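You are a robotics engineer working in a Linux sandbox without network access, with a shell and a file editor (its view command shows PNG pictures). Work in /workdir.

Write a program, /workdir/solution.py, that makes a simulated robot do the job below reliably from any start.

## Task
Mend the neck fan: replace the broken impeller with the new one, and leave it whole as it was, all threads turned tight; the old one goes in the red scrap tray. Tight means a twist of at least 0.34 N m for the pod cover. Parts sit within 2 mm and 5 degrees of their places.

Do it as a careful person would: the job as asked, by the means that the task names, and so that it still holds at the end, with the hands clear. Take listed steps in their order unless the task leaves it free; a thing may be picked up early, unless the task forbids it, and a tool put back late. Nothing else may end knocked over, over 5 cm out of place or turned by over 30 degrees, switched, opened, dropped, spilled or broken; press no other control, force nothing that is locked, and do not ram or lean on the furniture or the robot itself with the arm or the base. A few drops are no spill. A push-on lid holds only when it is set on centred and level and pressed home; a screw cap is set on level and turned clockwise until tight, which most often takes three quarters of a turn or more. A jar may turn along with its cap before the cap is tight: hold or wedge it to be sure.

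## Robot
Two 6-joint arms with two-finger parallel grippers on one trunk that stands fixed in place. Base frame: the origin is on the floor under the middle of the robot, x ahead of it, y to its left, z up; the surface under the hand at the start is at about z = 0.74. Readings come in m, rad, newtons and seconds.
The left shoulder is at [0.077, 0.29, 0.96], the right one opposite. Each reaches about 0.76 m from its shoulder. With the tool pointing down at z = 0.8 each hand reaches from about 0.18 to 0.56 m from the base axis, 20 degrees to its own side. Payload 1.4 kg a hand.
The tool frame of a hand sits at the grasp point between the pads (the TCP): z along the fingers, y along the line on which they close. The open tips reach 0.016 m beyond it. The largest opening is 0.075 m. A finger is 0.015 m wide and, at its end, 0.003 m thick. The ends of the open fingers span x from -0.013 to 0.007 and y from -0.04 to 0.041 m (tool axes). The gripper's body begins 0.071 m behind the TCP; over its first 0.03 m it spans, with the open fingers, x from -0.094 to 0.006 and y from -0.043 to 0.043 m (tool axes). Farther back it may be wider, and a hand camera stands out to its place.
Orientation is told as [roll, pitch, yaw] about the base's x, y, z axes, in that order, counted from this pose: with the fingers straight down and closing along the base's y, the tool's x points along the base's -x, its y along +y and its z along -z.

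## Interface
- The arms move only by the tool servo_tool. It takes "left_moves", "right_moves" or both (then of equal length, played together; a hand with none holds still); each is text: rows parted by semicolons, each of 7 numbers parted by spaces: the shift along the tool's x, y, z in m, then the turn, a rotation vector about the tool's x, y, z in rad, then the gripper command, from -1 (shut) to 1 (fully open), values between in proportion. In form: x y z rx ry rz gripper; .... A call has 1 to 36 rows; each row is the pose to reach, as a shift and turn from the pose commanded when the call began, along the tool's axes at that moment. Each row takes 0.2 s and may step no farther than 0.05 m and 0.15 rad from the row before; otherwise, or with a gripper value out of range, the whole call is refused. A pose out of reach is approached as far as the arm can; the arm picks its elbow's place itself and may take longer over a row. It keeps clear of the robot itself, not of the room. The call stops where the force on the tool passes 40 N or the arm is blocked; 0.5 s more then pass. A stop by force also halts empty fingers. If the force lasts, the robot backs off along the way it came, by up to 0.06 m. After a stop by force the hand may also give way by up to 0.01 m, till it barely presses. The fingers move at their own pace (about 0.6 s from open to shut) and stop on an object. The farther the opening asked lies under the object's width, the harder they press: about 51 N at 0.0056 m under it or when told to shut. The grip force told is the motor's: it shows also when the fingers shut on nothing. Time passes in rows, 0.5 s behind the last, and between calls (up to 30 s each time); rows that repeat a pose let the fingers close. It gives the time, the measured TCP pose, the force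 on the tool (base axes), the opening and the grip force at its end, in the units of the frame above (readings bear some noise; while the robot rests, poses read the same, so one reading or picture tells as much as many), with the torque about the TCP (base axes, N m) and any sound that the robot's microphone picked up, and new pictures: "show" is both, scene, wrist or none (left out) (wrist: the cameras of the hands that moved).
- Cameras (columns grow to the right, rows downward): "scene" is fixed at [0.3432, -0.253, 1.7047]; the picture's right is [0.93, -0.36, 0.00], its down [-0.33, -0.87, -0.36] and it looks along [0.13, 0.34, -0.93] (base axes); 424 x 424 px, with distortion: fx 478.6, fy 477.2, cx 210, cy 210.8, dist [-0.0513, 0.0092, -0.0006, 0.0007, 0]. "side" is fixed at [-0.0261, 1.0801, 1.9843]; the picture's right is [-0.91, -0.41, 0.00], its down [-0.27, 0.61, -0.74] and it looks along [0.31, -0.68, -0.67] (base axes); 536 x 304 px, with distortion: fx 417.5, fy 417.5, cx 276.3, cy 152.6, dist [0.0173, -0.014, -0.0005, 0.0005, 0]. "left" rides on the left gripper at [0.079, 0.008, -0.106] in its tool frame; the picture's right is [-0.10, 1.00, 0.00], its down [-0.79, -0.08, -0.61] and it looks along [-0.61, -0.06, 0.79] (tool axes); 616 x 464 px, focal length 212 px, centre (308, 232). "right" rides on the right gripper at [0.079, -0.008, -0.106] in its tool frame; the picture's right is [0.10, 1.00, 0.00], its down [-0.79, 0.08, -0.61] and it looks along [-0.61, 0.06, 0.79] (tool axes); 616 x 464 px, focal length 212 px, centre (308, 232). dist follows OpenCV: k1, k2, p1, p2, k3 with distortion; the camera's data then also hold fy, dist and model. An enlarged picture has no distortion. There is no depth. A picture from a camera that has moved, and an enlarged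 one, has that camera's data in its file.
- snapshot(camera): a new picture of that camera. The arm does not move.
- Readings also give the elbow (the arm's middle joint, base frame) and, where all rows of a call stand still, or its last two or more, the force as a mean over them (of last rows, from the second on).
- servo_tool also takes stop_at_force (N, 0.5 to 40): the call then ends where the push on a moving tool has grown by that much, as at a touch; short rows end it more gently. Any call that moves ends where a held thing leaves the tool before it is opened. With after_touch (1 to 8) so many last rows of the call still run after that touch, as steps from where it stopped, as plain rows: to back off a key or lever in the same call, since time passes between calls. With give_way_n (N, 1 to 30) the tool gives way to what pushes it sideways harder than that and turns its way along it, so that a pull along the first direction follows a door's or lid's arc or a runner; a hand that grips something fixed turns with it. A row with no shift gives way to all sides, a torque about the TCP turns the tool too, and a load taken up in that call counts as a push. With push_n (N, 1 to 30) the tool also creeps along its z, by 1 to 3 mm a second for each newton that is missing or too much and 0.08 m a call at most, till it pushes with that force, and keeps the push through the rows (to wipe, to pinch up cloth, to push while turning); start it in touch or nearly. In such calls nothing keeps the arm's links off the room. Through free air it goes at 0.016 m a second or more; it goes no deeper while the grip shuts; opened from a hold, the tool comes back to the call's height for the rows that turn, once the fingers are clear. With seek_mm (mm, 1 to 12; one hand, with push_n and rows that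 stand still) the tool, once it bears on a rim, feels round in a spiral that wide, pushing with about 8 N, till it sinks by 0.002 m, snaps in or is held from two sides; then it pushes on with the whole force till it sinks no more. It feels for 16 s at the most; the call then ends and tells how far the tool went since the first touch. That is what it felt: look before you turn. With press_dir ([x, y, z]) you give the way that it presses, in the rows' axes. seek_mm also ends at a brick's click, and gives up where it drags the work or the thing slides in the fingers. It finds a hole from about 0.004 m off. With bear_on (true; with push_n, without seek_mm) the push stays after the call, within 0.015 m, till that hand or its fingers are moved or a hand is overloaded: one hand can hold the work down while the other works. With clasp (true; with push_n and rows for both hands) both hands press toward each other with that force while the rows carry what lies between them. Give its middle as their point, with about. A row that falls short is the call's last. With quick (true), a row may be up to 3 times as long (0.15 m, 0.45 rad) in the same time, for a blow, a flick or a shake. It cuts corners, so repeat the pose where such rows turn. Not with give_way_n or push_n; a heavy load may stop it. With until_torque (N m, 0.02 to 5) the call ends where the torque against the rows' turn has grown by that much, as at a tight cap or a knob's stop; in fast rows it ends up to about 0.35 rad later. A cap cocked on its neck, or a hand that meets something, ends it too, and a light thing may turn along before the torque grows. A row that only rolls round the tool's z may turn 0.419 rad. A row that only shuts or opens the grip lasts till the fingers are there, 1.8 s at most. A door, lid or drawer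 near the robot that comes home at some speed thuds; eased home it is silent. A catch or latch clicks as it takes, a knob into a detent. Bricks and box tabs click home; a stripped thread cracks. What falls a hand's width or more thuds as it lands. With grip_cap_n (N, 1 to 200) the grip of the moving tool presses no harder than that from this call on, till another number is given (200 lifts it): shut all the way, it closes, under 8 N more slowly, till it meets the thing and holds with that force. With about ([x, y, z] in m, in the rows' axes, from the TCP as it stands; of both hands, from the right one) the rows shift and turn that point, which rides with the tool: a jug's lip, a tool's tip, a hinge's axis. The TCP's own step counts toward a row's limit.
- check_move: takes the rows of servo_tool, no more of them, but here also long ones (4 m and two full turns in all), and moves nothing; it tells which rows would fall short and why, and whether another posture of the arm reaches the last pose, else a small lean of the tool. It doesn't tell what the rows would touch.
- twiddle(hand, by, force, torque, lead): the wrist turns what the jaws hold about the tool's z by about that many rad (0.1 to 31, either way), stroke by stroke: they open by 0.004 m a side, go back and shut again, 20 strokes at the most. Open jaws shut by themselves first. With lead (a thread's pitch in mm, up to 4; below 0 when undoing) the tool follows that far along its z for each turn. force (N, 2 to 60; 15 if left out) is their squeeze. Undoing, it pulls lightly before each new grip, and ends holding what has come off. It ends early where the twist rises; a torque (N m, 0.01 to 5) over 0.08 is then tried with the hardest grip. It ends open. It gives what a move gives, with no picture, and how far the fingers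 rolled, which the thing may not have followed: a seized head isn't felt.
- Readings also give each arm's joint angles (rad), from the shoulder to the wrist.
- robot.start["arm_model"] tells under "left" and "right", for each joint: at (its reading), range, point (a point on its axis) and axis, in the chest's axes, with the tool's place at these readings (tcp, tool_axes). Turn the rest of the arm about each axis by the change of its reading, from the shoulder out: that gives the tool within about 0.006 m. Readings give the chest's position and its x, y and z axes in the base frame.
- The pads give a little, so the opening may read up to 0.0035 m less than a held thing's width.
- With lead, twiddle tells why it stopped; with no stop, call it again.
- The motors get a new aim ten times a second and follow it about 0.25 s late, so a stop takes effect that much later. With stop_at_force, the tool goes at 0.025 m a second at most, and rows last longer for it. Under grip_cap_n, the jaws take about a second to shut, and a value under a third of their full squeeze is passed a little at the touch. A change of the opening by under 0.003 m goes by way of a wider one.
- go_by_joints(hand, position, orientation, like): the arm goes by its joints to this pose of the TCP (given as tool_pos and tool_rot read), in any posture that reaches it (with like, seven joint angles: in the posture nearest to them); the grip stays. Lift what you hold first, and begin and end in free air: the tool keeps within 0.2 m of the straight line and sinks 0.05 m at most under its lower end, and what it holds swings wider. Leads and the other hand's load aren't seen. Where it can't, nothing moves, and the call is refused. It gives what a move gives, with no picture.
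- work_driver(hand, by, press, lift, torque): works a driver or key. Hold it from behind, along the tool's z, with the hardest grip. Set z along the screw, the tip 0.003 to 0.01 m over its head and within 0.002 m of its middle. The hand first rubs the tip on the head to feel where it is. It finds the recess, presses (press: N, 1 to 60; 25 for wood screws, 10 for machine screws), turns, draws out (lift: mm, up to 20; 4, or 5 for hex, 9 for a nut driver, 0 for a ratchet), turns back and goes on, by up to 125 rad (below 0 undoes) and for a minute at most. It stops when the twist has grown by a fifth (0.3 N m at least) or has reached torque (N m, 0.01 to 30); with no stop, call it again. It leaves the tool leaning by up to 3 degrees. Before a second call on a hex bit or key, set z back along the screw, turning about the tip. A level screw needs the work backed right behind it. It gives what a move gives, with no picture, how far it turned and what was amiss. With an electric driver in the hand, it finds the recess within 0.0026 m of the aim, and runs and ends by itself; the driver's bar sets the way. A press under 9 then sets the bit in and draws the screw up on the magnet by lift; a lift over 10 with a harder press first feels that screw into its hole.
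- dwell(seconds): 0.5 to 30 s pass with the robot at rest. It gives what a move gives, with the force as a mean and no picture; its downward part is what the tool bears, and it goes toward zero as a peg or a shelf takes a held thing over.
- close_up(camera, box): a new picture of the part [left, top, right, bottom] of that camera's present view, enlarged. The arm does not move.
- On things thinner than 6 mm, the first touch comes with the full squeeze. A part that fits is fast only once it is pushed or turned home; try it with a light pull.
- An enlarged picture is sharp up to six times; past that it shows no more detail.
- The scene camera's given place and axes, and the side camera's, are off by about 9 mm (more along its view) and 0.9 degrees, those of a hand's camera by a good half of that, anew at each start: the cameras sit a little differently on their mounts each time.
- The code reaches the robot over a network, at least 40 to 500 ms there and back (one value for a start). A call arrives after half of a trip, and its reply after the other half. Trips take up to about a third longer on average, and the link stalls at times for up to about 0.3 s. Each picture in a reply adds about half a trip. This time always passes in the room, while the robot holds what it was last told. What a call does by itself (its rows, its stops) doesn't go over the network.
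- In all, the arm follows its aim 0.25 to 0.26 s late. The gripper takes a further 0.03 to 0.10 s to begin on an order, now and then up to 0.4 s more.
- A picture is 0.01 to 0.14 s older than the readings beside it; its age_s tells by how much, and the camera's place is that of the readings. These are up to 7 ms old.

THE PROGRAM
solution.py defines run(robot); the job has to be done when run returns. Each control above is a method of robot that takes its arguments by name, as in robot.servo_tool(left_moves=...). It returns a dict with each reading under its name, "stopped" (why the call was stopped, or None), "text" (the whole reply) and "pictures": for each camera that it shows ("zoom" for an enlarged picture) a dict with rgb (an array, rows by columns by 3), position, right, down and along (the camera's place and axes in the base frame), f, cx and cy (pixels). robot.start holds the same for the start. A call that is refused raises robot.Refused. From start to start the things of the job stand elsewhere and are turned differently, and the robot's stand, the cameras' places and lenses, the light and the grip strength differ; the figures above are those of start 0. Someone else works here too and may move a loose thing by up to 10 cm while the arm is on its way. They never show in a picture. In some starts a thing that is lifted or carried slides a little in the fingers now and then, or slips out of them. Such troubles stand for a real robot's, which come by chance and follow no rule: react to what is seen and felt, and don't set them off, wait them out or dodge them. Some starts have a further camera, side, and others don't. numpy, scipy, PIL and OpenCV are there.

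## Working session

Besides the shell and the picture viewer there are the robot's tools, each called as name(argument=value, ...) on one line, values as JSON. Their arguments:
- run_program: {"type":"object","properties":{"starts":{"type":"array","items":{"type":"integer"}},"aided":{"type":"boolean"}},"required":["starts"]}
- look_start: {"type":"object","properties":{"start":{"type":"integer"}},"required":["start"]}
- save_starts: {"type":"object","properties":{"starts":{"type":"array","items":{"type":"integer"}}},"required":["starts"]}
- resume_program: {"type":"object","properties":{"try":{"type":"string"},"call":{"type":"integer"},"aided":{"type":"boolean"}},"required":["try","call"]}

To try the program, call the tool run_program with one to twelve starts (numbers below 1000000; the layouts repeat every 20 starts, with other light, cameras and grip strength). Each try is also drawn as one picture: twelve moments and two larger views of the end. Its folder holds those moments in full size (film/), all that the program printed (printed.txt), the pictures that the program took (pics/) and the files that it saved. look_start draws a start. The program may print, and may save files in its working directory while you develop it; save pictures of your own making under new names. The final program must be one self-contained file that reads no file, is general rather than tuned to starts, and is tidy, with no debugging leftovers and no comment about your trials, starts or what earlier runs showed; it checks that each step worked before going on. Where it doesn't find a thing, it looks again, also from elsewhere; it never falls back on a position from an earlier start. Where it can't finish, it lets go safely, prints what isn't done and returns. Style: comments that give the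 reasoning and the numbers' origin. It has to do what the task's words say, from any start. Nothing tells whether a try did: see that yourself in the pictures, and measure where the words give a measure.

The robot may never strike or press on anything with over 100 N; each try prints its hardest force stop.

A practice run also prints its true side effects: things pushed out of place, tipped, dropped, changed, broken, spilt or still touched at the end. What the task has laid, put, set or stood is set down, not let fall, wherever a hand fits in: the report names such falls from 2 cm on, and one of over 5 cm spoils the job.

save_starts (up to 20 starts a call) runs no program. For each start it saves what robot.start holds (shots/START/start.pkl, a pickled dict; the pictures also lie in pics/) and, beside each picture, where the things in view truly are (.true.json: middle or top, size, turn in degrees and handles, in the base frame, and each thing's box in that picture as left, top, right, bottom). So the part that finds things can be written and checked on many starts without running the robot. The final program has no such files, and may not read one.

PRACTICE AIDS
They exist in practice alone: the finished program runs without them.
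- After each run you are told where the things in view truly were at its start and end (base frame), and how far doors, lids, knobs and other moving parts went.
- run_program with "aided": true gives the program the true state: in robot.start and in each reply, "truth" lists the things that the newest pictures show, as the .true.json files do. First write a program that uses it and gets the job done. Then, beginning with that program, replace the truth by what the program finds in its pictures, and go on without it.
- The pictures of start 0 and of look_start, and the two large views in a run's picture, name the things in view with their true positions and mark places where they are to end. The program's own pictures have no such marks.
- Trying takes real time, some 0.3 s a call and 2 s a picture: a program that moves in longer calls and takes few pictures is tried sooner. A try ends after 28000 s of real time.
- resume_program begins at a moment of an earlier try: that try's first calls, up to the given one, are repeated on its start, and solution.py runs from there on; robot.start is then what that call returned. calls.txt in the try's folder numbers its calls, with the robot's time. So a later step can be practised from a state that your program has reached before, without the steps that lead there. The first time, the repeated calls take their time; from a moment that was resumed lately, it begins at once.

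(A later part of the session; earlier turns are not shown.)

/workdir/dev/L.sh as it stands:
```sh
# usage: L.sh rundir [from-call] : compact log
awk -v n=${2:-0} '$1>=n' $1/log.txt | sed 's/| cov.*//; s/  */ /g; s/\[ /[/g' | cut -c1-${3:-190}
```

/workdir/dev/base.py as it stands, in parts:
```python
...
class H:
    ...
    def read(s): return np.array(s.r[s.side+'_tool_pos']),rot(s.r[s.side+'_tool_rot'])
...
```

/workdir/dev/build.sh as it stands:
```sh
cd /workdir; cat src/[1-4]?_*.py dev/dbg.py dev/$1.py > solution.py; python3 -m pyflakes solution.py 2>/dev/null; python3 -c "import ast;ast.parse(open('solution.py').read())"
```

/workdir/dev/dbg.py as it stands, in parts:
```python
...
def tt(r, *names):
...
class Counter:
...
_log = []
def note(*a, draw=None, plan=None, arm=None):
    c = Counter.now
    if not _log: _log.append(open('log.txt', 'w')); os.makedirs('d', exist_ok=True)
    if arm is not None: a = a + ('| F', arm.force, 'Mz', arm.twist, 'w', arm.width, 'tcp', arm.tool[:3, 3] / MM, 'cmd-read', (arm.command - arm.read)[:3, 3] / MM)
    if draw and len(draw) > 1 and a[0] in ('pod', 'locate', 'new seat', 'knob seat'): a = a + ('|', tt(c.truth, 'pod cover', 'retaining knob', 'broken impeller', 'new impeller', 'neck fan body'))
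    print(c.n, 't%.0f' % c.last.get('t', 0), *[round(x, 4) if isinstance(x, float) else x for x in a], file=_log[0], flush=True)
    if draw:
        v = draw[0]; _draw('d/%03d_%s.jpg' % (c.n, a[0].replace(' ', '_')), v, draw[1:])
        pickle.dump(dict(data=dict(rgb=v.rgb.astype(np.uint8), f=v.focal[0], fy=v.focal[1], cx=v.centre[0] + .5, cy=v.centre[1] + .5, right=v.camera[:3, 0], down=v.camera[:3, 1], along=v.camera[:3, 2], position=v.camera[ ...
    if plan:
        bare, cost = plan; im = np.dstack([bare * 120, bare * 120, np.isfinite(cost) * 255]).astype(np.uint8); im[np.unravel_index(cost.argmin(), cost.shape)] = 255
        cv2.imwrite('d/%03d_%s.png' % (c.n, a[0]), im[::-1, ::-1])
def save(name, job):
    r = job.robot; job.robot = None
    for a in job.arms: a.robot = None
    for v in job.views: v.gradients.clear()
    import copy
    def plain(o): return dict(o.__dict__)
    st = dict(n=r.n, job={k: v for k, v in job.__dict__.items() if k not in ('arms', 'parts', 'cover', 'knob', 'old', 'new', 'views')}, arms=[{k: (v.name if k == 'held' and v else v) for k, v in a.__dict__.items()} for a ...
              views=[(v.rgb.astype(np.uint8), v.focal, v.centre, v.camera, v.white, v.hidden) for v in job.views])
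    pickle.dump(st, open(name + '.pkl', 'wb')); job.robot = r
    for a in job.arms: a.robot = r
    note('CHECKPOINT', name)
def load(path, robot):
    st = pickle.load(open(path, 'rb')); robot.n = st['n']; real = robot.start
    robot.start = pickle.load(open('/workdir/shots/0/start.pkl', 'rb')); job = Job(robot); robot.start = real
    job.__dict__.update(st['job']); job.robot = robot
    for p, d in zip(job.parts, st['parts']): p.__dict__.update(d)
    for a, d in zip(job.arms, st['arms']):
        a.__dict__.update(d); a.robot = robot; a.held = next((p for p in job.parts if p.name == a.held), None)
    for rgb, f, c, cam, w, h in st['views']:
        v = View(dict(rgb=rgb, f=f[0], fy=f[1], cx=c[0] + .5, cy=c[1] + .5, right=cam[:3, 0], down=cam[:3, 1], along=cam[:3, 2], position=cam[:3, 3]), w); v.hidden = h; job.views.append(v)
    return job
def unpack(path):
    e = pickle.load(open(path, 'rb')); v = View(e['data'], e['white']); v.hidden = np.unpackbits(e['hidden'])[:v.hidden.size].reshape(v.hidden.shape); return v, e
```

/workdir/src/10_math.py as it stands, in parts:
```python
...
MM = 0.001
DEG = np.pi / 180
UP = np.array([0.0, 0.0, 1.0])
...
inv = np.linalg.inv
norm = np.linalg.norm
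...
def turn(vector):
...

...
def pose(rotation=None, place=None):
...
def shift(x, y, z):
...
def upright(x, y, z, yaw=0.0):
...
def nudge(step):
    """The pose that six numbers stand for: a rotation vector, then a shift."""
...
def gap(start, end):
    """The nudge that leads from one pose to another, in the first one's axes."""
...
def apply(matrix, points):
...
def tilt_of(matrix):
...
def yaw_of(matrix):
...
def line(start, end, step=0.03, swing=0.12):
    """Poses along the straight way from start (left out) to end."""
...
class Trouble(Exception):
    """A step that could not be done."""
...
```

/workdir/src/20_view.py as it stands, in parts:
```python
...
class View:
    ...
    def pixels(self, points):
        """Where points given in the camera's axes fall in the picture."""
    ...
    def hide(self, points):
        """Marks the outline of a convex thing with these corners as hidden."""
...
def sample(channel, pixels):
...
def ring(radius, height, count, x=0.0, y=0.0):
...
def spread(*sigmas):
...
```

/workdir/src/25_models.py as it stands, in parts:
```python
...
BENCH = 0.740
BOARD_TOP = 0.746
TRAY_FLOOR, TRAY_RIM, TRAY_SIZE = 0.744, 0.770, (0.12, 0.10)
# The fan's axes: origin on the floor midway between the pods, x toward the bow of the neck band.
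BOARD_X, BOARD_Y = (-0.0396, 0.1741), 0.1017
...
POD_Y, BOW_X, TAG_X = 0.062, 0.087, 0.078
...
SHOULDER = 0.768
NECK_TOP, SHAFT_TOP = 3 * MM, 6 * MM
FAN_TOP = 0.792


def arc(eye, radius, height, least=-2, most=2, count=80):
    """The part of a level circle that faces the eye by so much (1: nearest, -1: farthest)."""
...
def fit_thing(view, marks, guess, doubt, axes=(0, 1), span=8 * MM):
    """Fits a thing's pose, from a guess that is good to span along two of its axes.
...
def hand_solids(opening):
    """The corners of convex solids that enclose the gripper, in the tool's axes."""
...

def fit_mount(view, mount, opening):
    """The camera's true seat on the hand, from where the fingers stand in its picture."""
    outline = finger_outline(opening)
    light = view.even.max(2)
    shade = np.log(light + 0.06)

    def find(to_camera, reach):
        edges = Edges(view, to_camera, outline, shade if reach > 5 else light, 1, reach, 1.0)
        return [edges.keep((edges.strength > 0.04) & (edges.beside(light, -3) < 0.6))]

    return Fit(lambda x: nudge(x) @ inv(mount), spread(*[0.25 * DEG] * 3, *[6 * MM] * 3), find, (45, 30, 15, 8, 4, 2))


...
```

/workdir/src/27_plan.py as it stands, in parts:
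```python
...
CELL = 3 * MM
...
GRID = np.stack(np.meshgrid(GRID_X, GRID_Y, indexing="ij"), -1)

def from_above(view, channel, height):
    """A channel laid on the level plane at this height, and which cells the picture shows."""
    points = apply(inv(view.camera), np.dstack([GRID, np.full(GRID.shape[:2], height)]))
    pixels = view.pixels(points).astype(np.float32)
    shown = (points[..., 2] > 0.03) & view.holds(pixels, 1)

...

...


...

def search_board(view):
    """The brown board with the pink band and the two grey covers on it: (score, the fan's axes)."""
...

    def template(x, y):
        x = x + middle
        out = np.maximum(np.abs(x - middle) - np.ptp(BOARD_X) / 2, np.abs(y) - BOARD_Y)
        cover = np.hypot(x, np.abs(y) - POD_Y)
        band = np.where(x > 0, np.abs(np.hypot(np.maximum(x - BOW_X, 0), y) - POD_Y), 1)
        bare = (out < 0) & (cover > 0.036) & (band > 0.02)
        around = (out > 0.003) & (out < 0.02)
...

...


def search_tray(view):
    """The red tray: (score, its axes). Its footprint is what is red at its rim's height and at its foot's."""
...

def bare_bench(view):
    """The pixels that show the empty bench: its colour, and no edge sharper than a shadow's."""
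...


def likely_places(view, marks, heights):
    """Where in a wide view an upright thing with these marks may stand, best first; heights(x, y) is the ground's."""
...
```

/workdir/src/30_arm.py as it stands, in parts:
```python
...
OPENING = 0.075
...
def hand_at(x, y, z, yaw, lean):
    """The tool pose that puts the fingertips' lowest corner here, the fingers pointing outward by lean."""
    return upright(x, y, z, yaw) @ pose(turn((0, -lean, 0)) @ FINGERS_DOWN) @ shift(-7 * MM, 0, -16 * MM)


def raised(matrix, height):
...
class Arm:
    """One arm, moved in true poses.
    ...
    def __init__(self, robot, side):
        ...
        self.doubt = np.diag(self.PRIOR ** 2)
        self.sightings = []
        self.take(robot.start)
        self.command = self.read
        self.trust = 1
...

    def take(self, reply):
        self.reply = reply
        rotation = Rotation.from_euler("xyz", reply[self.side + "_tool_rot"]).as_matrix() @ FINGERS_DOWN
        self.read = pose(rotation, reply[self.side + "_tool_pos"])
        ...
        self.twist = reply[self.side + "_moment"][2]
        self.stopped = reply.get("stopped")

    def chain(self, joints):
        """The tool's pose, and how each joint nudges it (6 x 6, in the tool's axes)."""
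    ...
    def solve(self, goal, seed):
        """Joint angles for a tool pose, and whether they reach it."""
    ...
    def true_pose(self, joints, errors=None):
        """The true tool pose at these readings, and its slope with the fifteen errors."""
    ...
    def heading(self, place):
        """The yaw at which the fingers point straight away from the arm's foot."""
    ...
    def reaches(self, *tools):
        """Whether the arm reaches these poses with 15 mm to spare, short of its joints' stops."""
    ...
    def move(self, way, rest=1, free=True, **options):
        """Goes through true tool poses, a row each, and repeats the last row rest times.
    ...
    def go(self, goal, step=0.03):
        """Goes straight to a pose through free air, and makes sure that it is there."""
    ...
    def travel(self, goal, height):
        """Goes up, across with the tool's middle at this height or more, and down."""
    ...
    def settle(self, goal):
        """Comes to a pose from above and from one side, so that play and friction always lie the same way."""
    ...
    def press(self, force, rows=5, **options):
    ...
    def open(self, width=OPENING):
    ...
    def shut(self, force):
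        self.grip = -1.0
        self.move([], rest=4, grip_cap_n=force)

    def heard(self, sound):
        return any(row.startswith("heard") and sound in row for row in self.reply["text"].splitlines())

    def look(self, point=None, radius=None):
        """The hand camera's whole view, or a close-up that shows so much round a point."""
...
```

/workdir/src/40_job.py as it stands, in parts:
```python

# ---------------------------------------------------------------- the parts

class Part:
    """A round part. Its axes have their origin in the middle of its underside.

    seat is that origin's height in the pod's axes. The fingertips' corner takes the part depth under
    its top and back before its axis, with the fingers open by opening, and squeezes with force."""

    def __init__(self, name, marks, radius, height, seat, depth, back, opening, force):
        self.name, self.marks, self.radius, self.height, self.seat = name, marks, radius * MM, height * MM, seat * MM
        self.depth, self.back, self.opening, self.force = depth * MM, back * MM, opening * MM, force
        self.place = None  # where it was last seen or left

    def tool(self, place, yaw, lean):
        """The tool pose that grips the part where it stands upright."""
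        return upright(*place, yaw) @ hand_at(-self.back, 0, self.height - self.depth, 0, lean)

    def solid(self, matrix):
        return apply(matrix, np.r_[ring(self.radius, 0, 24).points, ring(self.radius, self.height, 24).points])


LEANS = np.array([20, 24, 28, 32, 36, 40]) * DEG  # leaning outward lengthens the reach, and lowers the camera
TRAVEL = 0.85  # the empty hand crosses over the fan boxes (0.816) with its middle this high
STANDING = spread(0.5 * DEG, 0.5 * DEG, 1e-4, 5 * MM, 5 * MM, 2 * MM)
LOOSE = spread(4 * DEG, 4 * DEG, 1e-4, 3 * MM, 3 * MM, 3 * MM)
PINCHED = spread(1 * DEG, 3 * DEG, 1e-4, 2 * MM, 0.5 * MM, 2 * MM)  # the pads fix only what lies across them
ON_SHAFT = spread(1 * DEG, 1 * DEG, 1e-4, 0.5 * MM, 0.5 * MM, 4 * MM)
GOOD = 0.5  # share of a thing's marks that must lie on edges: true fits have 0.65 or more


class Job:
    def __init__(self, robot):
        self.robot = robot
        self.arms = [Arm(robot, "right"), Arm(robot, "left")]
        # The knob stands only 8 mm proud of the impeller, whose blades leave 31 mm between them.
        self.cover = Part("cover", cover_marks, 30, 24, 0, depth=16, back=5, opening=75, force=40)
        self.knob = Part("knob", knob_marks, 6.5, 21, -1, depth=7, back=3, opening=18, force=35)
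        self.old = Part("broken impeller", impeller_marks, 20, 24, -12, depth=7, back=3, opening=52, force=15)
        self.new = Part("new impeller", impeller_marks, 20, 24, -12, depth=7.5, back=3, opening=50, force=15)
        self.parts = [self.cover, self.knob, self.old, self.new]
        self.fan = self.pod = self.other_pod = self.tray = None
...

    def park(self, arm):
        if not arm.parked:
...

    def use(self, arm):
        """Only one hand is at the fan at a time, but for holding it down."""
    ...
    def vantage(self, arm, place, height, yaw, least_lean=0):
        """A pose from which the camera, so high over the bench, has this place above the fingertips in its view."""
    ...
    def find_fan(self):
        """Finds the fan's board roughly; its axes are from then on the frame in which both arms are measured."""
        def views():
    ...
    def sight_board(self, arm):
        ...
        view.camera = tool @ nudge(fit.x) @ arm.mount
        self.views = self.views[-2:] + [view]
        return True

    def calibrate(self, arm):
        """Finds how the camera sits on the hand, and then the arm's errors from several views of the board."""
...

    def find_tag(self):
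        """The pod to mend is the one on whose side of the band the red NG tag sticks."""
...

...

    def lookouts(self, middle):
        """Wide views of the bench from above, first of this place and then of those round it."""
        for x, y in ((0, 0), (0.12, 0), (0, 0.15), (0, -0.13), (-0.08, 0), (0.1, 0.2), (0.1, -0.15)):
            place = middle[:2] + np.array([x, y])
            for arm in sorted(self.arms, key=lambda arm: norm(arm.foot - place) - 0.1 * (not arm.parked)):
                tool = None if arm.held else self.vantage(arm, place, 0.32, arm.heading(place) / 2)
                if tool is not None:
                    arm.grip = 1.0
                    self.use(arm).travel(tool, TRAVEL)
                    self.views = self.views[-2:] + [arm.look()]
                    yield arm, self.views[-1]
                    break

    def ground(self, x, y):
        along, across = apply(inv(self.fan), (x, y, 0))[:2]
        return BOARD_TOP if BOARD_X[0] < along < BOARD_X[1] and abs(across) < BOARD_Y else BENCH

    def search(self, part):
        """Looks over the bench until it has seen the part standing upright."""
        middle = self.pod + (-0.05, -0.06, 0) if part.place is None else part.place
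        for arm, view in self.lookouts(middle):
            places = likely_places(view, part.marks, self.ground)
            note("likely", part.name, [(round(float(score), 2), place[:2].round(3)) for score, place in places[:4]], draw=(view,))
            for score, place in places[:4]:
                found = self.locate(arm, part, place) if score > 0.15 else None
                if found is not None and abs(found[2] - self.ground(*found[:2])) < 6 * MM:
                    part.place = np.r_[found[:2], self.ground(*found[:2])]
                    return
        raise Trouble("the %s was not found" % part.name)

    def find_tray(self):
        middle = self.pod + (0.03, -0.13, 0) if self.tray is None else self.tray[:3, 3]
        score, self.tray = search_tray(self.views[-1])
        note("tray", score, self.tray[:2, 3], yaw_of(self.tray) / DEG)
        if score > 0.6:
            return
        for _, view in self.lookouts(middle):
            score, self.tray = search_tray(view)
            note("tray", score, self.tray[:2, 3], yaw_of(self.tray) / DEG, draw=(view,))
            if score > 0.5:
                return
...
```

```bash
cd /workdir; cp -r src old/src_v2; python3 - <<'E'
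s=open('src/40_job.py').read()
a=s.index('    def park(self, arm):'); b=s.index('    def find_tag(self):')
calib=s[a:b]
calib=calib.replace("        self.views = self.views[-2:] + [view]\n","        self.free_cells(view)\n")
head='''

# ---------------------------------------------------------------- the parts

class Part:
    """A round part. Its axes have their origin in the middle of its underside.

    seat is that origin's height in the pod's axes. The fingertips' corner takes the part depth under
    its top and back before its axis, with the fingers open by opening, and squeezes with force."""

    def __init__(self, name, marks, radius, height, seat, depth, back, opening, force):
        self.name, self.marks, self.radius, self.height, self.seat = name, marks, radius * MM, height * MM, seat * MM
        self.depth, self.back, self.opening, self.force = depth * MM, back * MM, opening * MM, force
        self.place = None  # where it was last seen or left
        self.fitted = False  # whether it is on the pod

    def tool(self, place, yaw, lean):
        """The tool pose that grips the part where it stands upright."""
        return upright(*place, yaw) @ hand_at(-self.back, 0, self.height - self.depth, 0, lean)

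    def solid(self, matrix):
        return apply(matrix, np.r_[ring(self.radius, 0, 24).points, ring(self.radius, self.height, 24).points])


# Leaning the fingers outward lengthens the reach and gives the camera a good view into the pod,
# but it lowers the camera; so the first lean that serves is taken.
LEANS = np.array([20, 24, 28, 32, 14, 36, 8, 40]) * DEG
TRAVEL = 0.85  # the empty hand crosses over the fan boxes with its middle this high
# How far a thing may be from where it is thought to be: three turns, then three shifts.
STANDING = spread(0.5 * DEG, 0.5 * DEG, 1e-4, 5 * MM, 5 * MM, 2 * MM)
ON_SHAFT = spread(1 * DEG, 1 * DEG, 1e-4, 0.5 * MM, 0.5 * MM, 4 * MM)
SLID = spread(0.5 * DEG, 2 * DEG, 1e-4, 2 * MM, 0.5 * MM, 2 * MM)  # the pads fix only what lies across them
UNMOVED = spread(0.1 * DEG, 0.1 * DEG, 1e-4, 0.1 * MM, 0.1 * MM, 0.1 * MM)
GOOD = 0.55  # share of a thing's marks that must lie on edges: true fits have 0.6 to 0.95
# The thread runs at 0.1 N m, stiffens to 0.42 N m over its last 30 degrees and then stops dead. The wrist's
# friction adds up to 0.1 N m to the reading, so this one is only reached at the stop, well over the 0.34 asked.
TIGHT = 0.68
PITCH = 4 * MM


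class Job:
    def __init__(self, robot):
        self.robot = robot
        self.arms = [Arm(robot, "right"), Arm(robot, "left")]
        # The knob stands only 8 mm proud of the impeller, and the impeller 9 mm proud of the pod's neck.
        self.cover = Part("cover", cover_marks, 30, 24, 0, depth=15, back=5, opening=75, force=40)
        self.knob = Part("knob", knob_marks, 6.5, 21, -1, depth=7, back=3, opening=18, force=35)
        self.old = Part("broken impeller", impeller_marks, 20, 24, -12, depth=7, back=3, opening=52, force=15)
        self.new = Part("new impeller", impeller_marks, 20, 24, -12, depth=7.5, back=3, opening=52, force=15)
        self.parts = [self.cover, self.knob, self.old, self.new]
        self.fan = self.pod = self.other_pod = self.tray = None
        self.shown = self.bare = np.zeros(GRID.shape[:2], bool)  # cells that any view has shown, and shown bare

    # ------------------------------------------------------------ getting to know the bench

'''
rest='''    def lookouts(self, middle):
        """Wide views of the bench from above, first of this place and then of those round it."""
        for x, y in ((0, 0), (0.12, 0), (0, 0.15), (0, -0.13), (-0.08, 0), (0.1, 0.2), (0.1, -0.15)):
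            place = middle[:2] + np.array([x, y])
            for arm in sorted(self.arms, key=lambda arm: norm(arm.foot - place) - 0.1 * (not arm.parked)):
                tool = self.vantage(arm, place, 0.32, arm.heading(place) / 2)
                if tool is not None:
                    arm.grip = 1.0
                    self.use(arm).travel(tool, TRAVEL)
                    view = arm.look()
                    self.free_cells(view)
                    yield arm, view
                    break

    def find_tag(self):
        """The pod to mend is the one on whose side of the band the red NG tag sticks."""
        x, y = np.mgrid[-0.015:0.015:0.001, -0.015:0.015:0.001]
        patches = [apply(self.fan, np.c_[x.ravel() + TAG_X, y.ravel() + side * POD_Y, np.full(x.size, 0.775)])
                   for side in (-1, 1)]
        for arm, _ in self.lookouts(apply(self.fan, (TAG_X, 0, 0))):
            view = arm.look(np.mean(patches, axis=(0, 1)), 0.1)
            reds = [sample(view.scarlet, view.pixels(apply(inv(view.camera), patch))).mean() for patch in patches]
            note("tag", np.array(reds) * 100, draw=(view,))
            if max(reds) > 0.03 and max(reds) > 3 * min(reds):  # the tag's red covers about a tenth of its patch
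                side = -1 if reds[0] > reds[1] else 1
                self.pod, self.other_pod = (apply(self.fan, (0, y * POD_Y, SHOULDER)) for y in (side, -side))
                return
        raise Trouble("the NG tag was not found")

    def find_tray(self):
        for _, view in self.lookouts(self.pod + (0.05, -0.15, 0) if self.tray is None else self.tray[:3, 3]):
            score, tray = search_tray(view)
            note("tray", score, tray[:2, 3], yaw_of(tray) / DEG, draw=(view,))
            if score > 0.55:  # 0.7 to 0.9 in full view
                self.tray = tray
                return view
        raise Trouble("the red tray was not found")

    def ground(self, x, y):
        """The height on which a part stands here."""
        if self.tray is not None and (np.abs(apply(inv(self.tray), (x, y, 0))[:2]) < TRAY_SIZE / 2).all():
            return TRAY_FLOOR
        return BOARD_TOP if fan_outlines(*apply(inv(self.fan), (x, y, 0))[:2])[0] < 0 else BENCH

    def search(self, part):
        """Looks over the bench until it has seen the part standing upright."""
        for arm, view in self.lookouts(self.pod + (-0.05, -0.06, 0) if part.place is None else part.place):
            places = likely_places(view, part.marks, self.ground)
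            note("likely", part.name, [(round(float(score), 2), place[:2].round(3)) for score, place in places[:4]], draw=(view,))
            for score, place in places[:4]:
                found = self.locate(arm, part, place) if score > 0.25 else None
                if found is not None and abs(found[2] - self.ground(*found[:2])) < 6 * MM:
                    part.place = np.r_[found[:2], self.ground(*found[:2])]
                    return
        raise Trouble("the %s was not found" % part.name)

    # ------------------------------------------------------------ room to move

    def free_cells(self, view):
        """The cells that this view shows bare, or that it hides and an earlier one showed bare."""
        bare, shown = from_above(view, bare_bench(view), BENCH)
        self.shown, self.bare = self.shown | shown, self.bare | (bare > 0.5)
        return np.where(shown, bare > 0.5, self.bare)

    def relief(self, but):
        """The height of whatever stands on each cell, but for one part."""
        board, band, _ = fan_outlines(*np.moveaxis(apply(inv(self.fan), on_level(0)), -1, 0)[:2])
        heights = np.select([band < 0.014, board < 0], [BAND_TOP, BOARD_TOP], BENCH)
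        if self.tray is not None:
            heights[(np.abs(apply(inv(self.tray), on_level(0))[..., :2]) < TRAY_SIZE / 2).all(-1)] = TRAY_RIM
        discs = [(self.pod, 0.034, SHOULDER + SHAFT_TOP), (self.other_pod, 0.034, FAN_TOP)]
        discs += [(part.place, part.radius, part.place[2] + part.height)
                  for part in self.parts if part is not but and part.place is not None]
        for middle, radius, top in discs:
            heights = np.maximum(heights, top * (norm(GRID - middle[:2], axis=2) < radius))
        # What has never been seen bare, and is too wide (60 mm) to be the strip behind something, counts as a box.
        unknown = ndimage.binary_opening(self.shown & ~self.bare & (heights == BENCH), np.ones((20, 20)))
        return np.where(unknown, BOX_TOP, heights)

    def parking(self, arm, free):
        """The free spot near the pod where the arm can stand its part with most room for the fingers."""
        room = ndimage.distance_transform_edt(free & (self.relief(arm.held) == BENCH)) * CELL - arm.held.radius
        cost = np.where(room > 0.012, norm(GRID - self.pod[:2], axis=2) + 6 * np.maximum(0, 0.028 - room)
                        + 0.3 * norm(GRID - arm.foot, axis=2), np.inf)
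        note("parking", arm.held.name, plan=(free, cost))
        for index in np.argsort(cost, axis=None)[:6000:40]:
            cell = np.unravel_index(index, cost.shape)
            spot = np.r_[GRID[cell], BENCH]
            tool = self.holding(arm, spot, arm.heading(spot))
            if np.isfinite(cost[cell]) and arm.reaches(tool, raised(tool, 0.06)):
                return spot
        raise Trouble("there is no free spot for the %s" % arm.held.name)

    def swing(self, arm, lean):
        """The first and last yaw of the longest stroke, up to 80 degrees, in which the arm can turn the cover."""
        ends = []
        for way in (-1, 1):
            yaw = arm.heading(self.pod)
            for _ in range(8):
                if not arm.reaches(raised(self.cover.tool(self.pod, yaw + way * 5 * DEG, lean), 0.03)):
                    break
                yaw += way * 5 * DEG
            ends.append(yaw)
        return ends

    def choose(self, part, goals=(), arms=None):
        """The arm, yaw and lean with which to take a part where it is and to stand it at the goals, or None."""
        def serves(arm, lean, place, yaw):
            tool = part.tool(place, yaw, lean)
            return arm.reaches(tool, raised(tool, TRAVEL - tool[2, 3]))

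        heights = ndimage.maximum_filter(self.relief(part), 3)
        hand, choices = hand_points(part.opening), []
        for arm in arms or self.arms:
            for rank, lean in enumerate(LEANS):
                if not all(serves(arm, lean, goal, arm.heading(goal)) for goal in goals):
                    continue
                cost = rank + 5 * max(norm(arm.foot - place[:2]) for place in (part.place, *goals))
                if part is self.cover:
                    cost -= np.ptp(self.swing(arm, lean)) / (12 * DEG)
                for yaw in np.arange(-75, 76, 15) * DEG * (not part.fitted):
                    points = apply(part.tool(part.place, arm.heading(part.place) + yaw, lean), hand)
                    crowding = np.maximum(0, heights[cells_at(points)] - points[:, 2]).sum() * (not part.fitted)
                    choices.append((cost + abs(yaw) / (20 * DEG) + crowding / MM, arm, arm.heading(part.place) + yaw, lean))
        for cost, arm, yaw, lean in sorted(choices, key=lambda choice: choice[0]):
            if serves(arm, lean, part.place, yaw):
                note("choice", part.name, arm.side, (yaw - arm.heading(part.place)) / DEG, lean / DEG, cost, relief=heights)
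                return arm, yaw, lean
        return None

    # ------------------------------------------------------------ close-ups

    def locate(self, arm, part, place):
        """The place of a part that stands upright near this one, or None."""
        view = arm.look(place + part.height / 2 * UP, part.radius + 0.014)
        fit = fit_thing(view, part.marks, shift(*place), STANDING, span=12 * MM)
        note("locate", part.name, fit.place[:3, 3] / MM, fit.hits, round(fit.share, 2), tint(view, fit.pose), draw=(view, fit))
        if fit.share < GOOD or fit.hits[0] < 0.4 * fit.edges[0].shown or sum(fit.hits) < 40:
            return None
        if part in (self.old, self.new) and (tint(view, fit.pose) > TAN) != (part is self.old):
            return None
        return fit.place[:3, 3]

    def check_grasp(self, arm, view, margin):
        """Measures how the held part lies in the fingers, and hides it from later fits in this view.

        The new fit replaces the old one if it finds so many times more of the outline."""
        part, guess = arm.held, arm.tool @ arm.grasp
        kept = fit_thing(view, part.marks, guess, UNMOVED, span=0)
        fit = max((fit_thing(view, part.marks, guess @ nudge([0, tilt, 0, 0, 0, 0]), SLID, (0, 2), 7 * MM)
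                   for tilt in (0, -2.5 * DEG, 2.5 * DEG)), key=lambda fit: sum(fit.hits))
        note("grasp", part.name, gap(guess, fit.place)[1] / DEG, gap(guess, fit.place)[3:] / MM, sum(kept.hits), sum(fit.hits), round(fit.share, 2), draw=(view, fit))
        if fit.share > GOOD and sum(fit.hits) > margin * sum(kept.hits):
            arm.grasp = inv(arm.tool) @ fit.place
        view.hide(part.solid(arm.tool @ arm.grasp))
        view.gradients.clear()
        return fit.share > GOOD

    def look_at_hand(self, arm):
        """Measures the grasp anew; this is exact only where nothing with edges lies close behind the part."""
        view = arm.look(apply(arm.tool @ arm.grasp, arm.held.height / 2 * UP), arm.held.radius + 0.014)
        return self.check_grasp(arm, view, 0.9)

    def see_pod(self, arm):
        """Measures the open pod, and in the same picture the part in the hand."""
        view = arm.look(self.pod + 0.009 * UP, 0.048)
        if arm.held:
            self.check_grasp(arm, view, 1.35)
        fit = max((fit_thing(view, marks, shift(*self.pod), STANDING) for marks in (pod_marks, shaded_pod_marks)),
                  key=lambda fit: sum(fit.hits))
        note("pod", fit.place[:3, 3] / MM, fit.x[:2] / DEG, fit.hits, round(fit.share, 2), draw=(view, fit))
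        if fit.share < GOOD or sum(fit.hits) < 30:
            raise Trouble("the pod could not be made out")
        self.pod = fit.place[:3, 3]
        return view

    def over_pod(self, arm):
        """How high the held part's underside is in the pod's axes."""
        return (arm.tool @ arm.grasp)[2, 3] - self.pod[2]

    def height_on_shaft(self, arm, part, marks):
        """How far over its seat a part stands on the shaft, or None where it is not seen there."""
        view = self.see_pod(arm)
        fit = fit_thing(view, marks, shift(*(self.pod + part.seat * UP)), ON_SHAFT, (0, 2), 6 * MM)
        note("seat", part.name, fit.x[3:] / MM, tilt_of(fit.place) / DEG, fit.share, draw=(view, fit))
        return fit.x[5] if fit.share > 0.4 and norm(fit.x[3:5]) < 2.5 * MM else None

    # ------------------------------------------------------------ handling

    def hover(self, arm, goal, wanted, tolerance):
        """Brings the hand to the pose that wanted() measures, and returns the aim that brings it there.

        Every move ends about 0.5 mm off at random, so the aim is a mean over several approaches."""
        arm.trust = 0
        for count in range(1, 9):
            arm.settle(goal)
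            measured = wanted()
            if measured is None:
                return None
            change, miss = gap(goal, measured), (measured - arm.tool)[:3, 3]
            goal = goal @ nudge(change / (min(count, 3) if norm(change[3:]) < 1.5 * MM else 1))
            note("hover", miss / MM)
            if count > 1 and norm(miss[:2]) < tolerance * (1 + 0.1 * count) and abs(miss[2]) < 1.5 * MM:
                break
        return goal

    def sink(self, arm, goal, depth, step=3 * MM):
        """Goes straight down from a hover. The first joint eases back into its play, so it passes no jitter on."""
        arm.move(line(goal, arm.aside(-0.7 * MM) @ raised(goal, -depth), step), free=False)

    def measure(self, arm, part):
        """Updates where a part is. False: it is no longer there."""
        if part.fitted and part is not self.cover:
            self.see_pod(arm)
            part.place = self.pod + part.seat * UP
            return True
        place = self.locate(arm, part, part.place)
        if place is not None:
            part.place = place
        return place is not None

    def close_on(self, arm, part, yaw):
        """Shuts the fingers; they hold the part if they stop at its width."""
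        arm.shut(part.force)
        note("shut", arm.width, arm=arm)
        if abs(arm.width - 2 * part.radius) > 4 * MM:
            arm.open(part.opening)
            return False
        arm.held, arm.grasp = part, inv(arm.tool) @ upright(*part.place, yaw)
        arm.grasp[1, 3] = 0  # the fingers centre it
        return True

    def grip(self, part, arm, yaw, lean):
        """Lowers the open fingers round a part and shuts them. False: it is not there."""
        def wanted():
            return raised(part.tool(part.place, yaw, lean), above) if self.measure(arm, part) else None

        above = part.depth + 4 * MM
        arm.grip = 2 * part.opening / OPENING - 1
        self.use(arm).travel(raised(part.tool(part.place, yaw, lean), above + 0.012), TRAVEL)
        goal = wanted()
        for _ in range(4):
            if goal is not None:
                goal = self.hover(arm, goal, wanted, 0.8 * MM if part is self.knob else 1.2 * MM)
            if goal is None:
                return False
            self.sink(arm, goal, above)
            seen = wanted()
            miss = np.inf if seen is None else np.abs((raised(arm.tool, above) - seen)[:3, 3]).max()
            note("round", seen is not None and (raised(arm.tool, above) - seen)[:3, 3] / MM)
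            if miss < 2.2 * MM and self.close_on(arm, part, yaw):
                return True
            arm.go(goal, 5 * MM)
        raise Trouble("the %s could not be gripped" % part.name)

    def holding(self, arm, place, yaw):
        """The tool pose that stands the held part upright at this place."""
        return upright(*place, yaw) @ inv(arm.grasp)

    def carry(self, arm, place, yaw):
        """Carries the held part to a place, slowly and just clear of what is on the way: a slip is then a short fall."""
        heights = ndimage.maximum_filter(self.relief(arm.held), 2 * int((arm.held.radius + 0.02) / CELL) + 1)
        start, goal = arm.tool @ arm.grasp, upright(*place, yaw)
        way = [start] + line(start, goal, 0.015)
        floors = np.maximum(heights[cells_at(np.array(way)[:, :3, 3])], TRAY_RIM) + 7 * MM
        floors = np.maximum(ndimage.maximum_filter1d(floors, 3), min(start[2, 3], place[2]))
        way = [raised(stand, floor - stand[2, 3]) for stand, floor in zip(way, floors)]
        way = line(start, way[0], 0.01) + way + [way[-1]] + line(way[-1], goal, 0.01)
        note("carry", floors / MM)
        arm.move([stand @ inv(arm.grasp) for stand in way])
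        if norm(gap(arm.tool @ arm.grasp, goal)[3:]) > 8 * MM:
            raise Trouble("the %s is held up on its way" % arm.held.name)

    def look_under(self, arm, place):
        """Carries the held part over a place, and takes a wide view of what lies there."""
        self.carry(arm, np.r_[place[:2], TRAY_RIM + 0.012], arm.heading(place))
        view = arm.look()
        view.hide(arm.held.solid(arm.tool @ arm.grasp))
        return view

    def set_down(self, arm, place):
        """Stands the held part, which is over this place, on the level ground there and takes the hand away."""
        part, yaw = arm.held, arm.heading(place)
        self.look_at_hand(arm)
        arm.go(self.holding(arm, place + 4 * MM * UP, yaw), 5 * MM)
        arm.press(2, rows=7)
        part.place = np.r_[(arm.tool @ arm.grasp)[:2, 3], place[2]]
        note("set", part.name, ((arm.tool @ arm.grasp)[:3, 3] - place) / MM, arm=arm)
        arm.open(max(part.opening, 2 * part.radius + 0.012))
        arm.go(raised(arm.tool, part.depth + 0.012), 5 * MM)

    def put_aside(self, arm):
        """Stands the held part on a spot that is still bare when the hand gets there."""
        free = self.bare
        for _ in range(5):
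            spot = self.parking(arm, free)
            view = self.look_under(arm, spot)
            free = self.free_cells(view)
            taken = (~free[norm(GRID - spot[:2], axis=2) < arm.held.radius + 0.01]).mean()
            note("spot", spot[:2], taken, draw=(view,))
            if taken < 0.1:
                self.set_down(arm, spot)
                return
        raise Trouble("there is no free spot for the %s" % arm.held.name)

    def fetch(self, part, goal):
        """Takes up a loose part with an arm that can bring it to the goal; returns that arm and its lean."""
        for _ in range(6):
            direct = self.choose(part, [goal])
            choice = direct or self.choose(part)
            if choice is None:
                raise Trouble("the %s is out of reach" % part.name)
            if not self.grip(part, *choice):
                self.search(part)
                continue
            arm, _, lean = choice
            arm.go(raised(arm.tool, 0.012), 4 * MM)
            if direct:
                return arm, lean
            self.put_aside(arm)  # nearer to the pod, where the other arm can take it
        raise Trouble("the %s could not be picked up" % part.name)

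    def aim_at_pod(self, arm, yaw, height, tolerance):
        """Centres the held part over the pod, with its underside at this height in the pod's axes."""
        def wanted():
            self.see_pod(arm)
            return self.holding(arm, self.pod + height * UP, yaw)

        part = arm.held
        self.carry(arm, self.pod + 0.038 * UP, yaw)  # so high, the camera sees it clear of the impeller's blades
        if not self.look_at_hand(arm):
            raise Trouble("the %s has turned in the fingers" % part.name)
        depth = part.height - apply(inv(arm.grasp), TIP)[2]
        note("depth", depth / MM)
        if abs(depth - part.depth) > 4 * MM:
            raise Trouble("the %s has slid in the fingers" % part.name)
        return self.hover(arm, wanted(), wanted, tolerance)

    def onto_shaft(self, arm):
        """Threads the held part 4 mm onto the shaft. Its hole catches the tip from about 1 mm off."""
        for _ in range(5):
            goal = self.aim_at_pod(arm, arm.heading(self.pod), SHAFT_TOP + 2.5 * MM, 0.6 * MM)
            self.sink(arm, goal, 6.5 * MM, 2.5 * MM)
            self.see_pod(arm)
            note("onto", ((arm.tool @ arm.grasp)[:3, 3] - self.pod - SHAFT_TOP * UP) / MM, arm=arm)
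            if self.over_pod(arm) < SHAFT_TOP - 1.5 * MM:
                return
            arm.go(raised(goal, 0.01), 4 * MM)
        raise Trouble("the %s does not go onto the shaft" % arm.held.name)

    def twist(self, arm, angle, pitch, middle):
        """Screws the hand about the upright through this place, in rows of up to 7 degrees."""
        axis, start = shift(middle[0], middle[1], 0), arm.true_pose(arm.solve(arm.command, arm.joints)[0])[0]
        angles = np.linspace(0, angle, int(abs(angle) / (7 * DEG)) + 2)[1:]
        arm.move([axis @ upright(0, 0, pitch * angle / (2 * np.pi), angle) @ inv(axis) @ start for angle in angles],
                 free=arm.held is None)

    def regrip(self, arm, back, yaw, lean):
        """Lets go of the cover on the pod, turns back and takes it again at this yaw."""
        cover = self.cover
        arm.open()
        self.twist(arm, back, 0, cover.place)
        if not self.measure(arm, cover):
            raise Trouble("the cover is not level on the pod")
        arm.go(cover.tool(cover.place, yaw, lean), 3 * MM)
        if not self.close_on(arm, cover, yaw):
            raise Trouble("the cover could not be gripped again")

    def hold_down(self, arm):
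        """Bears with shut fingers on the other pod's near edge, leaning away from the hand that works."""
        toward = (self.pod - self.other_pod) / norm(self.pod - self.other_pod)
        x, y, _ = self.other_pod + 0.018 * toward
        arm.grip = -1.0
        for aside in (16 * DEG, 26 * DEG):
            away = shift(x, y, FAN_TOP + 6 * MM) @ pose(turn(aside * np.cross(toward, UP)))
            tools = (away @ hand_at(0, 0, 0, arm.heading((x, y)), lean) for lean in LEANS)
            tool = next((tool for tool in tools if arm.reaches(tool, raised(tool, 0.04))), None)
            if tool is None:
                continue
            arm.travel(shift(*(0.012 * UP - 0.04 * toward)) @ tool, TRAVEL)
            arm.move(line(arm.tool, raised(tool, 0.006), 0.01) + [tool])
            if norm(gap(arm.tool, tool)[3:]) < 6 * MM:
                arm.press(20, rows=8, bear_on=True)
                note("hold", arm.force, arm=arm)
                if arm.force[2] > 12:
                    return
        raise Trouble("the fan could not be held down")

    # ------------------------------------------------------------ the steps

    def get_ready(self):
        self.find_fan()
        for arm in self.arms[::-1]:
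            self.calibrate(arm)
        self.find_tag()
        for part in (self.cover, self.knob, self.old):
            part.place, part.fitted = self.pod + part.seat * UP, True
        self.find_tray()
        self.search(self.new)

    def take_cover_off(self):
        cover = self.cover
        if not cover.fitted:
            return
        arm, _, lean = self.choose(cover) or self.out_of_reach(cover)
        first, last = self.swing(arm, lean)
        if not self.grip(cover, arm, first, lean):
            raise Trouble("the cover was not found on the pod")
        for turned in np.arange(1, 500 * DEG / (last - first)) * (last - first):
            self.twist(arm, last - first, PITCH, cover.place)
            note("undo", arm.twist, arm=arm)
            if turned > 200 * DEG and self.lifts_off(arm):  # the thread lets go after about 160 degrees
                cover.fitted = False
                self.put_aside(arm)
                return
            self.regrip(arm, first - last, first, lean)
        raise Trouble("the cover does not come off")

    def lifts_off(self, arm):
        """Tries the cover with a short lift: it is free if the pod's neck comes into sight under it."""
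        start = arm.tool
        arm.move(line(start, raised(start, 0.01), 2 * MM), free=False)
        try:
            self.see_pod(arm)
            note("lift", self.over_pod(arm) / MM, arm=arm)
            if self.over_pod(arm) > NECK_TOP + 1.5 * MM:
                return True
        except Trouble:
            pass
        arm.move(line(arm.tool, start, 2 * MM), free=False)
        return False

    def take_knob_off(self):
        """The knob sits so fast that it would lift the whole fan, so the other hand holds the fan down."""
        knob = self.knob
        if not knob.fitted:
            return
        arm, holder = self.arms if self.pod[1] < self.other_pod[1] else self.arms[::-1]
        self.grip(knob, *(self.choose(knob, arms=[arm]) or self.out_of_reach(knob)))
        self.hold_down(holder)
        start = arm.tool
        arm.move(line(start, raised(start, 0.014), 1.5 * MM))
        note("pull", arm.sounds, arm=arm)
        if "pop" not in arm.sounds:
            arm.go(start, 2 * MM)
            raise Trouble("the knob does not come off")
        knob.fitted = False
        arm.go(raised(arm.tool, 0.01), 4 * MM)
        self.park(holder)
        self.put_aside(arm)

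    def scrap_old(self):
        old = self.old
        for _ in range(3):
            view = self.find_tray()
            if not old.fitted and holds_tan(view, self.tray):
                return
            goal = apply(self.tray, TRAY_FLOOR * UP)
            if old.fitted:
                choice = self.choose(old, [goal]) or self.choose(old) or self.out_of_reach(old)
                self.grip(old, *choice)
                arm, old.fitted = choice[0], False
                arm.go(raised(arm.tool, 0.025), 3 * MM)
            else:
                arm, _ = self.fetch(old, goal)
            self.into_tray(arm)
        raise Trouble("the broken impeller is not in the tray")

    def into_tray(self, arm):
        """Follows the tray, should it be moved, until the held part is seen over its middle."""
        for _ in range(5):
            goal = apply(self.tray, TRAY_FLOOR * UP)
            view = self.look_under(arm, goal)
            score, tray = search_tray(view)
            note("under", score, (tray[:2, 3] - goal[:2]) / MM, yaw_of(tray) / DEG, draw=(view,))
            if score < 0.2:  # the hand hides up to two thirds of it
                break
            self.tray = tray
            if norm(tray[:2, 3] - goal[:2]) < 0.012:
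                self.set_down(arm, goal)
                return
        raise Trouble("the tray is no longer where it was")

    def fit_new(self):
        new = self.new
        if not new.fitted:
            arm, _ = self.fetch(new, self.pod)
            self.onto_shaft(arm)
            # The fingertips must stay over the neck, or they would catch in it on opening; the rest it slides alone.
            room = apply(arm.tool, TIP)[2] - (self.pod[2] + NECK_TOP + 3.5 * MM)
            arm.move(line(arm.tool, raised(arm.tool, -min(room, self.over_pod(arm) - new.seat - MM)), 3 * MM), free=False)
            self.see_pod(arm)
            note("in", self.over_pod(arm) / MM, arm=arm)
            if self.over_pod(arm) > SHAFT_TOP - 8 * MM:
                raise Trouble("the new impeller sticks on the shaft")
            arm.open(new.opening)
            new.place, new.fitted = self.pod + new.seat * UP, True
            arm.go(raised(arm.tool, 0.02), 5 * MM)
            height = self.height_on_shaft(arm, new, impeller_top_marks)
            if height is None or height > 5 * MM:  # the knob pushes it down the last millimetres
                raise Trouble("the new impeller is not on its seat")

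    def fit_knob(self):
        knob = self.knob
        arm, _ = self.fetch(knob, self.pod)
        self.onto_shaft(arm)
        for force in (5, 10, 15, 22):  # it mostly snaps home at the first
            if "snap" not in arm.sounds:
                arm.press(force, rows=6)
                note("press", force, self.over_pod(arm) / MM, arm=arm)
        if "snap" not in arm.sounds:
            raise Trouble("the knob does not snap home")
        arm.open(17 * MM)  # wider fingers could catch in the impeller
        knob.place, knob.fitted = self.pod + knob.seat * UP, True
        arm.go(raised(arm.tool, 0.02), 5 * MM)
        self.height_on_shaft(arm, knob, knob_top_marks)

    def put_cover_on(self):
        cover = self.cover
        if cover.fitted:
            arm, _, lean = self.choose(cover) or self.out_of_reach(cover)
            first, last = self.swing(arm, lean)
            if not self.grip(cover, arm, last, lean):
                raise Trouble("the cover is not level on the pod")
        else:
            arm, lean = self.fetch(cover, self.pod)
            first, last = self.swing(arm, lean)
            self.sink(arm, self.aim_at_pod(arm, last, NECK_TOP + 3.5 * MM, 0.7 * MM), 3.5 * MM)
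            arm.press(3)
            note("on neck", ((arm.tool @ arm.grasp)[:3, 3] - self.pod) / MM, tilt_of(arm.tool @ arm.grasp) / DEG, arm=arm)
            cover.place, cover.fitted = self.pod, True
        yaw, turned, step = last, 0, 10 * DEG
        while arm.twist < TIGHT:
            if turned > 400 * DEG:  # it is tight after about 100
                raise Trouble("the cover does not tighten")
            if yaw - step < first:
                self.regrip(arm, last - yaw, last, lean)
                yaw = last
            self.twist(arm, -step, PITCH, cover.place)
            yaw, turned = yaw - step, turned + step
            if arm.twist > 0.18:  # against the stop, each degree adds 0.1 N m
                step = 3 * DEG
            note("tw", round(turned / DEG), arm.twist)
        arm.open()
        arm.go(raised(arm.tool, 0.025), 5 * MM)
        place = self.locate(arm, cover, self.pod)
        note("cover seat", place is not None and (place - self.pod) / MM)
        if place is None or place[2] - self.pod[2] > 3.5 * MM:
            raise Trouble("the cover is not down on its seat")

    @staticmethod
    def out_of_reach(part):
        raise Trouble("the %s is out of reach" % part.name)

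    def free_hands(self):
        """After a mishap: leaves a fitted part on the pod, stands a loose one on the bench, and lifts the hands."""
        for arm in self.arms:
            if arm.held and arm.held.fitted:
                arm.open(arm.held.opening)
        for arm in sorted(self.arms, key=lambda arm: arm.held is not None):
            if arm.held:
                self.put_aside(arm)
            self.park(arm)


def run(robot):
    job = Job(robot)
    job.robot = job.arms[0].robot = job.arms[1].robot = Counter(robot)  # note(
    steps = [("find the fan, the tray and the new impeller", job.get_ready),
             ("unscrew the pod's cover", job.take_cover_off),
             ("pull the knob off", job.take_knob_off),
             ("put the broken impeller in the tray", job.scrap_old),
             ("put the new impeller on the shaft", job.fit_new),
             ("press the knob home", job.fit_knob),
             ("screw the cover tight", job.put_cover_on),
             ("see that the broken impeller is still in the tray", job.scrap_old)]
    mishaps = 0
    while steps and mishaps < 8:
        try:
            job.free_hands() if mishaps else None
            steps[0][1]()
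            steps.pop(0)
            save('c%d' % (7 - len(steps)), job)  # note(
        except Trouble as trouble:
            print("Trying again:", trouble)
            note("TROUBLE", trouble, tt(job.robot.snapshot(camera="scene")))
            mishaps += 1
    job.free_hands()
    for words, _ in steps:
        print("Not done:", words)
'''
open('src/40_job.py','w').write(head+calib+rest)

s=open('src/25_models.py').read()
s=s.replace("TRAY_FLOOR, TRAY_RIM, TRAY_SIZE = 0.744, 0.770, (0.12, 0.10)","TRAY_FLOOR, TRAY_RIM, TRAY_SIZE = 0.744, 0.770, np.array([0.12, 0.10])\nBOX_TOP = 0.816  # the fan boxes, the tallest things near the work")
s=s.replace("FAN_TOP = 0.792\n","BAND_TOP, FAN_TOP = 0.778, 0.792\nTIP = np.array([7, 0, 16]) * MM  # the fingertips' corner that is lowest when they lean outward, in the tool's axes\nTAN = 0.25  # between the tints of the white impeller and of the tan one\n")
s=s.replace('''def fit_mount(''','''def hand_points(opening):
    """Points all over the gripper and its camera, in the tool's axes."""
    edges = [np.linspace(solid[:4], solid[4:], 6) for solid in hand_solids(opening)[:4]]
    palm = np.mgrid[-94:7:5j, -48:48:5j, -64:-64:1j] * MM
    camera = np.mgrid[58:100:3j, -30:30:3j, -125:-88:2j] * MM
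    return np.concatenate([edge.reshape(-1, 3) for edge in edges] + [box.reshape(3, -1).T for box in (palm, camera)])


def tint(view, to_camera):
    """How yellow an impeller's near wall is."""
    wall = np.concatenate([arc(inv(to_camera)[:3, 3], 20 * MM, z * MM, 0.3).points for z in (1, 12, 23)])
    return float(np.median(sample(view.yellow, view.pixels(apply(to_camera, wall)))))


def fit_mount(''')
open('src/25_models.py','w').write(s)

s=open('src/27_plan.py').read()
s=s.replace('''def from_above(''','''def on_level(height):
    return np.dstack([GRID, np.full(GRID.shape[:2], height)])


def cells_at(points):
    cells = np.round((points[:, :2] - GRID[0, 0]) / CELL).astype(int)
    return tuple(cells.clip(0, np.array(GRID.shape[:2]) - 1).T)


def from_above(''')
s=s.replace("np.dstack([GRID, np.full(GRID.shape[:2], height)]))\n    pixels","on_level(height))\n    pixels")
s=s.replace('''def search_board(view):''','''def fan_outlines(x, y):
    """In the fan's axes: how far a point is outside the board, from the band's middle line, and from a pod's axis."""
    return (np.maximum(np.abs(x - np.mean(BOARD_X)) - np.ptp(BOARD_X) / 2, np.abs(y) - BOARD_Y),
            np.where(x > 0, np.abs(np.hypot(np.maximum(x - BOW_X, 0), y) - POD_Y), 1), np.hypot(x, np.abs(y) - POD_Y))


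def search_board(view):''')
a=s.index("        x = x + middle\n"); b=s.index("        bare = (out < 0) & (cover")
s=s[:a]+"        out, band, cover = fan_outlines(x + middle, y)\n"+s[b:]
s=s.replace('''def bare_bench(''','''def holds_tan(view, tray):
    """Whether something tan, as large as half an impeller or more, is seen within the tray's rim."""
    inside = (np.abs(apply(inv(tray), on_level(0))[..., :2]) < TRAY_SIZE / 2 - 5 * MM).all(-1)
    area = from_above(view, view.yellow > TAN, TRAY_RIM - 5 * MM)[0][inside].sum() * CELL ** 2
    note("tan", area * 1e6)
    return area > 500 * MM ** 2


def bare_bench(''')
open('src/27_plan.py','w').write(s)

s=open('src/30_arm.py').read()
s=s.replace("@ shift(-7 * MM, 0, -16 * MM)","@ shift(*-TIP)")
s=s.replace('''        self.stopped = reply.get("stopped")
''','''        self.stopped = reply.get("stopped")
        self.sounds += " ".join(row for row in reply.get("text", "").splitlines() if row.startswith("heard"))
''')
s=s.replace('''        self.sightings = []
        self.take''','''        self.sightings = []
        self.sounds = ""  # what was heard since the fingers last shut
        self.take''')
s=s.replace('''        self.grip = -1.0
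        self.move([], rest=4, grip_cap_n=force)

    def heard(self, sound):
        return any(row.startswith("heard") and sound in row for row in self.reply["text"].splitlines())
''','''        self.grip, self.sounds = -1.0, ""
        self.move([], rest=4, grip_cap_n=force)
''')
s=s.replace("        self.reply = reply\n","")
open('src/30_arm.py','w').write(s)

s=open('dev/dbg.py').read()
s=s.replace("def note(*a, draw=None, plan=None, arm=None):","def note(*a, draw=None, plan=None, arm=None, relief=None):")
s=s.replace("    if plan:\n","    if relief is not None: cv2.imwrite('d/%03d_relief.png' % c.n, ((relief - .73) * 2900).clip(0, 255).astype(np.uint8)[::-1, ::-1])\n    if plan:\n")
s=s.replace("if draw and len(draw) > 1 and a[0] in ('pod', 'locate', 'new seat', 'knob seat'): a = a + ('|', tt(c.truth, 'pod cover', 'retaining knob', 'broken impeller', 'new impeller', 'neck fan body'))","if draw and a[0] in ('pod', 'locate', 'seat', 'under', 'tray', 'spot', 'likely'): a = a + ('||', tt(c.truth))")
s=s.replace("    for v in job.views: v.gradients.clear()\n","").replace("if k == 'place' or k.startswith('state')","if k in ('place', 'fitted', 'lying')")
s=s.replace(",\n              views=[(v.rgb.astype(np.uint8), v.focal, v.centre, v.camera, v.white, v.hidden) for v in job.views])",")")
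a=s.index("    for rgb, f, c, cam, w, h in st['views']"); b=s.index("    return job\ndef unpack")
s=s[:a]+s[b:]
open('dev/dbg.py','w').write(s)
E
echo > dev/r0.py; sh dev/build.sh r0; sed -i 's/s\/| cov.\*\/\/;/s\/||.*\/\/; s\/| cov.*\/\/;/' dev/L.sh; cat dev/L.sh
```

```text
# usage: L.sh rundir [from-call] : compact log
awk -v n=${2:-0} '$1>=n' $1/log.txt | sed 's/||.*//; s/| cov.*//; s/  */ /g; s/\[ /[/g' | cut -c1-${3:-190}
```

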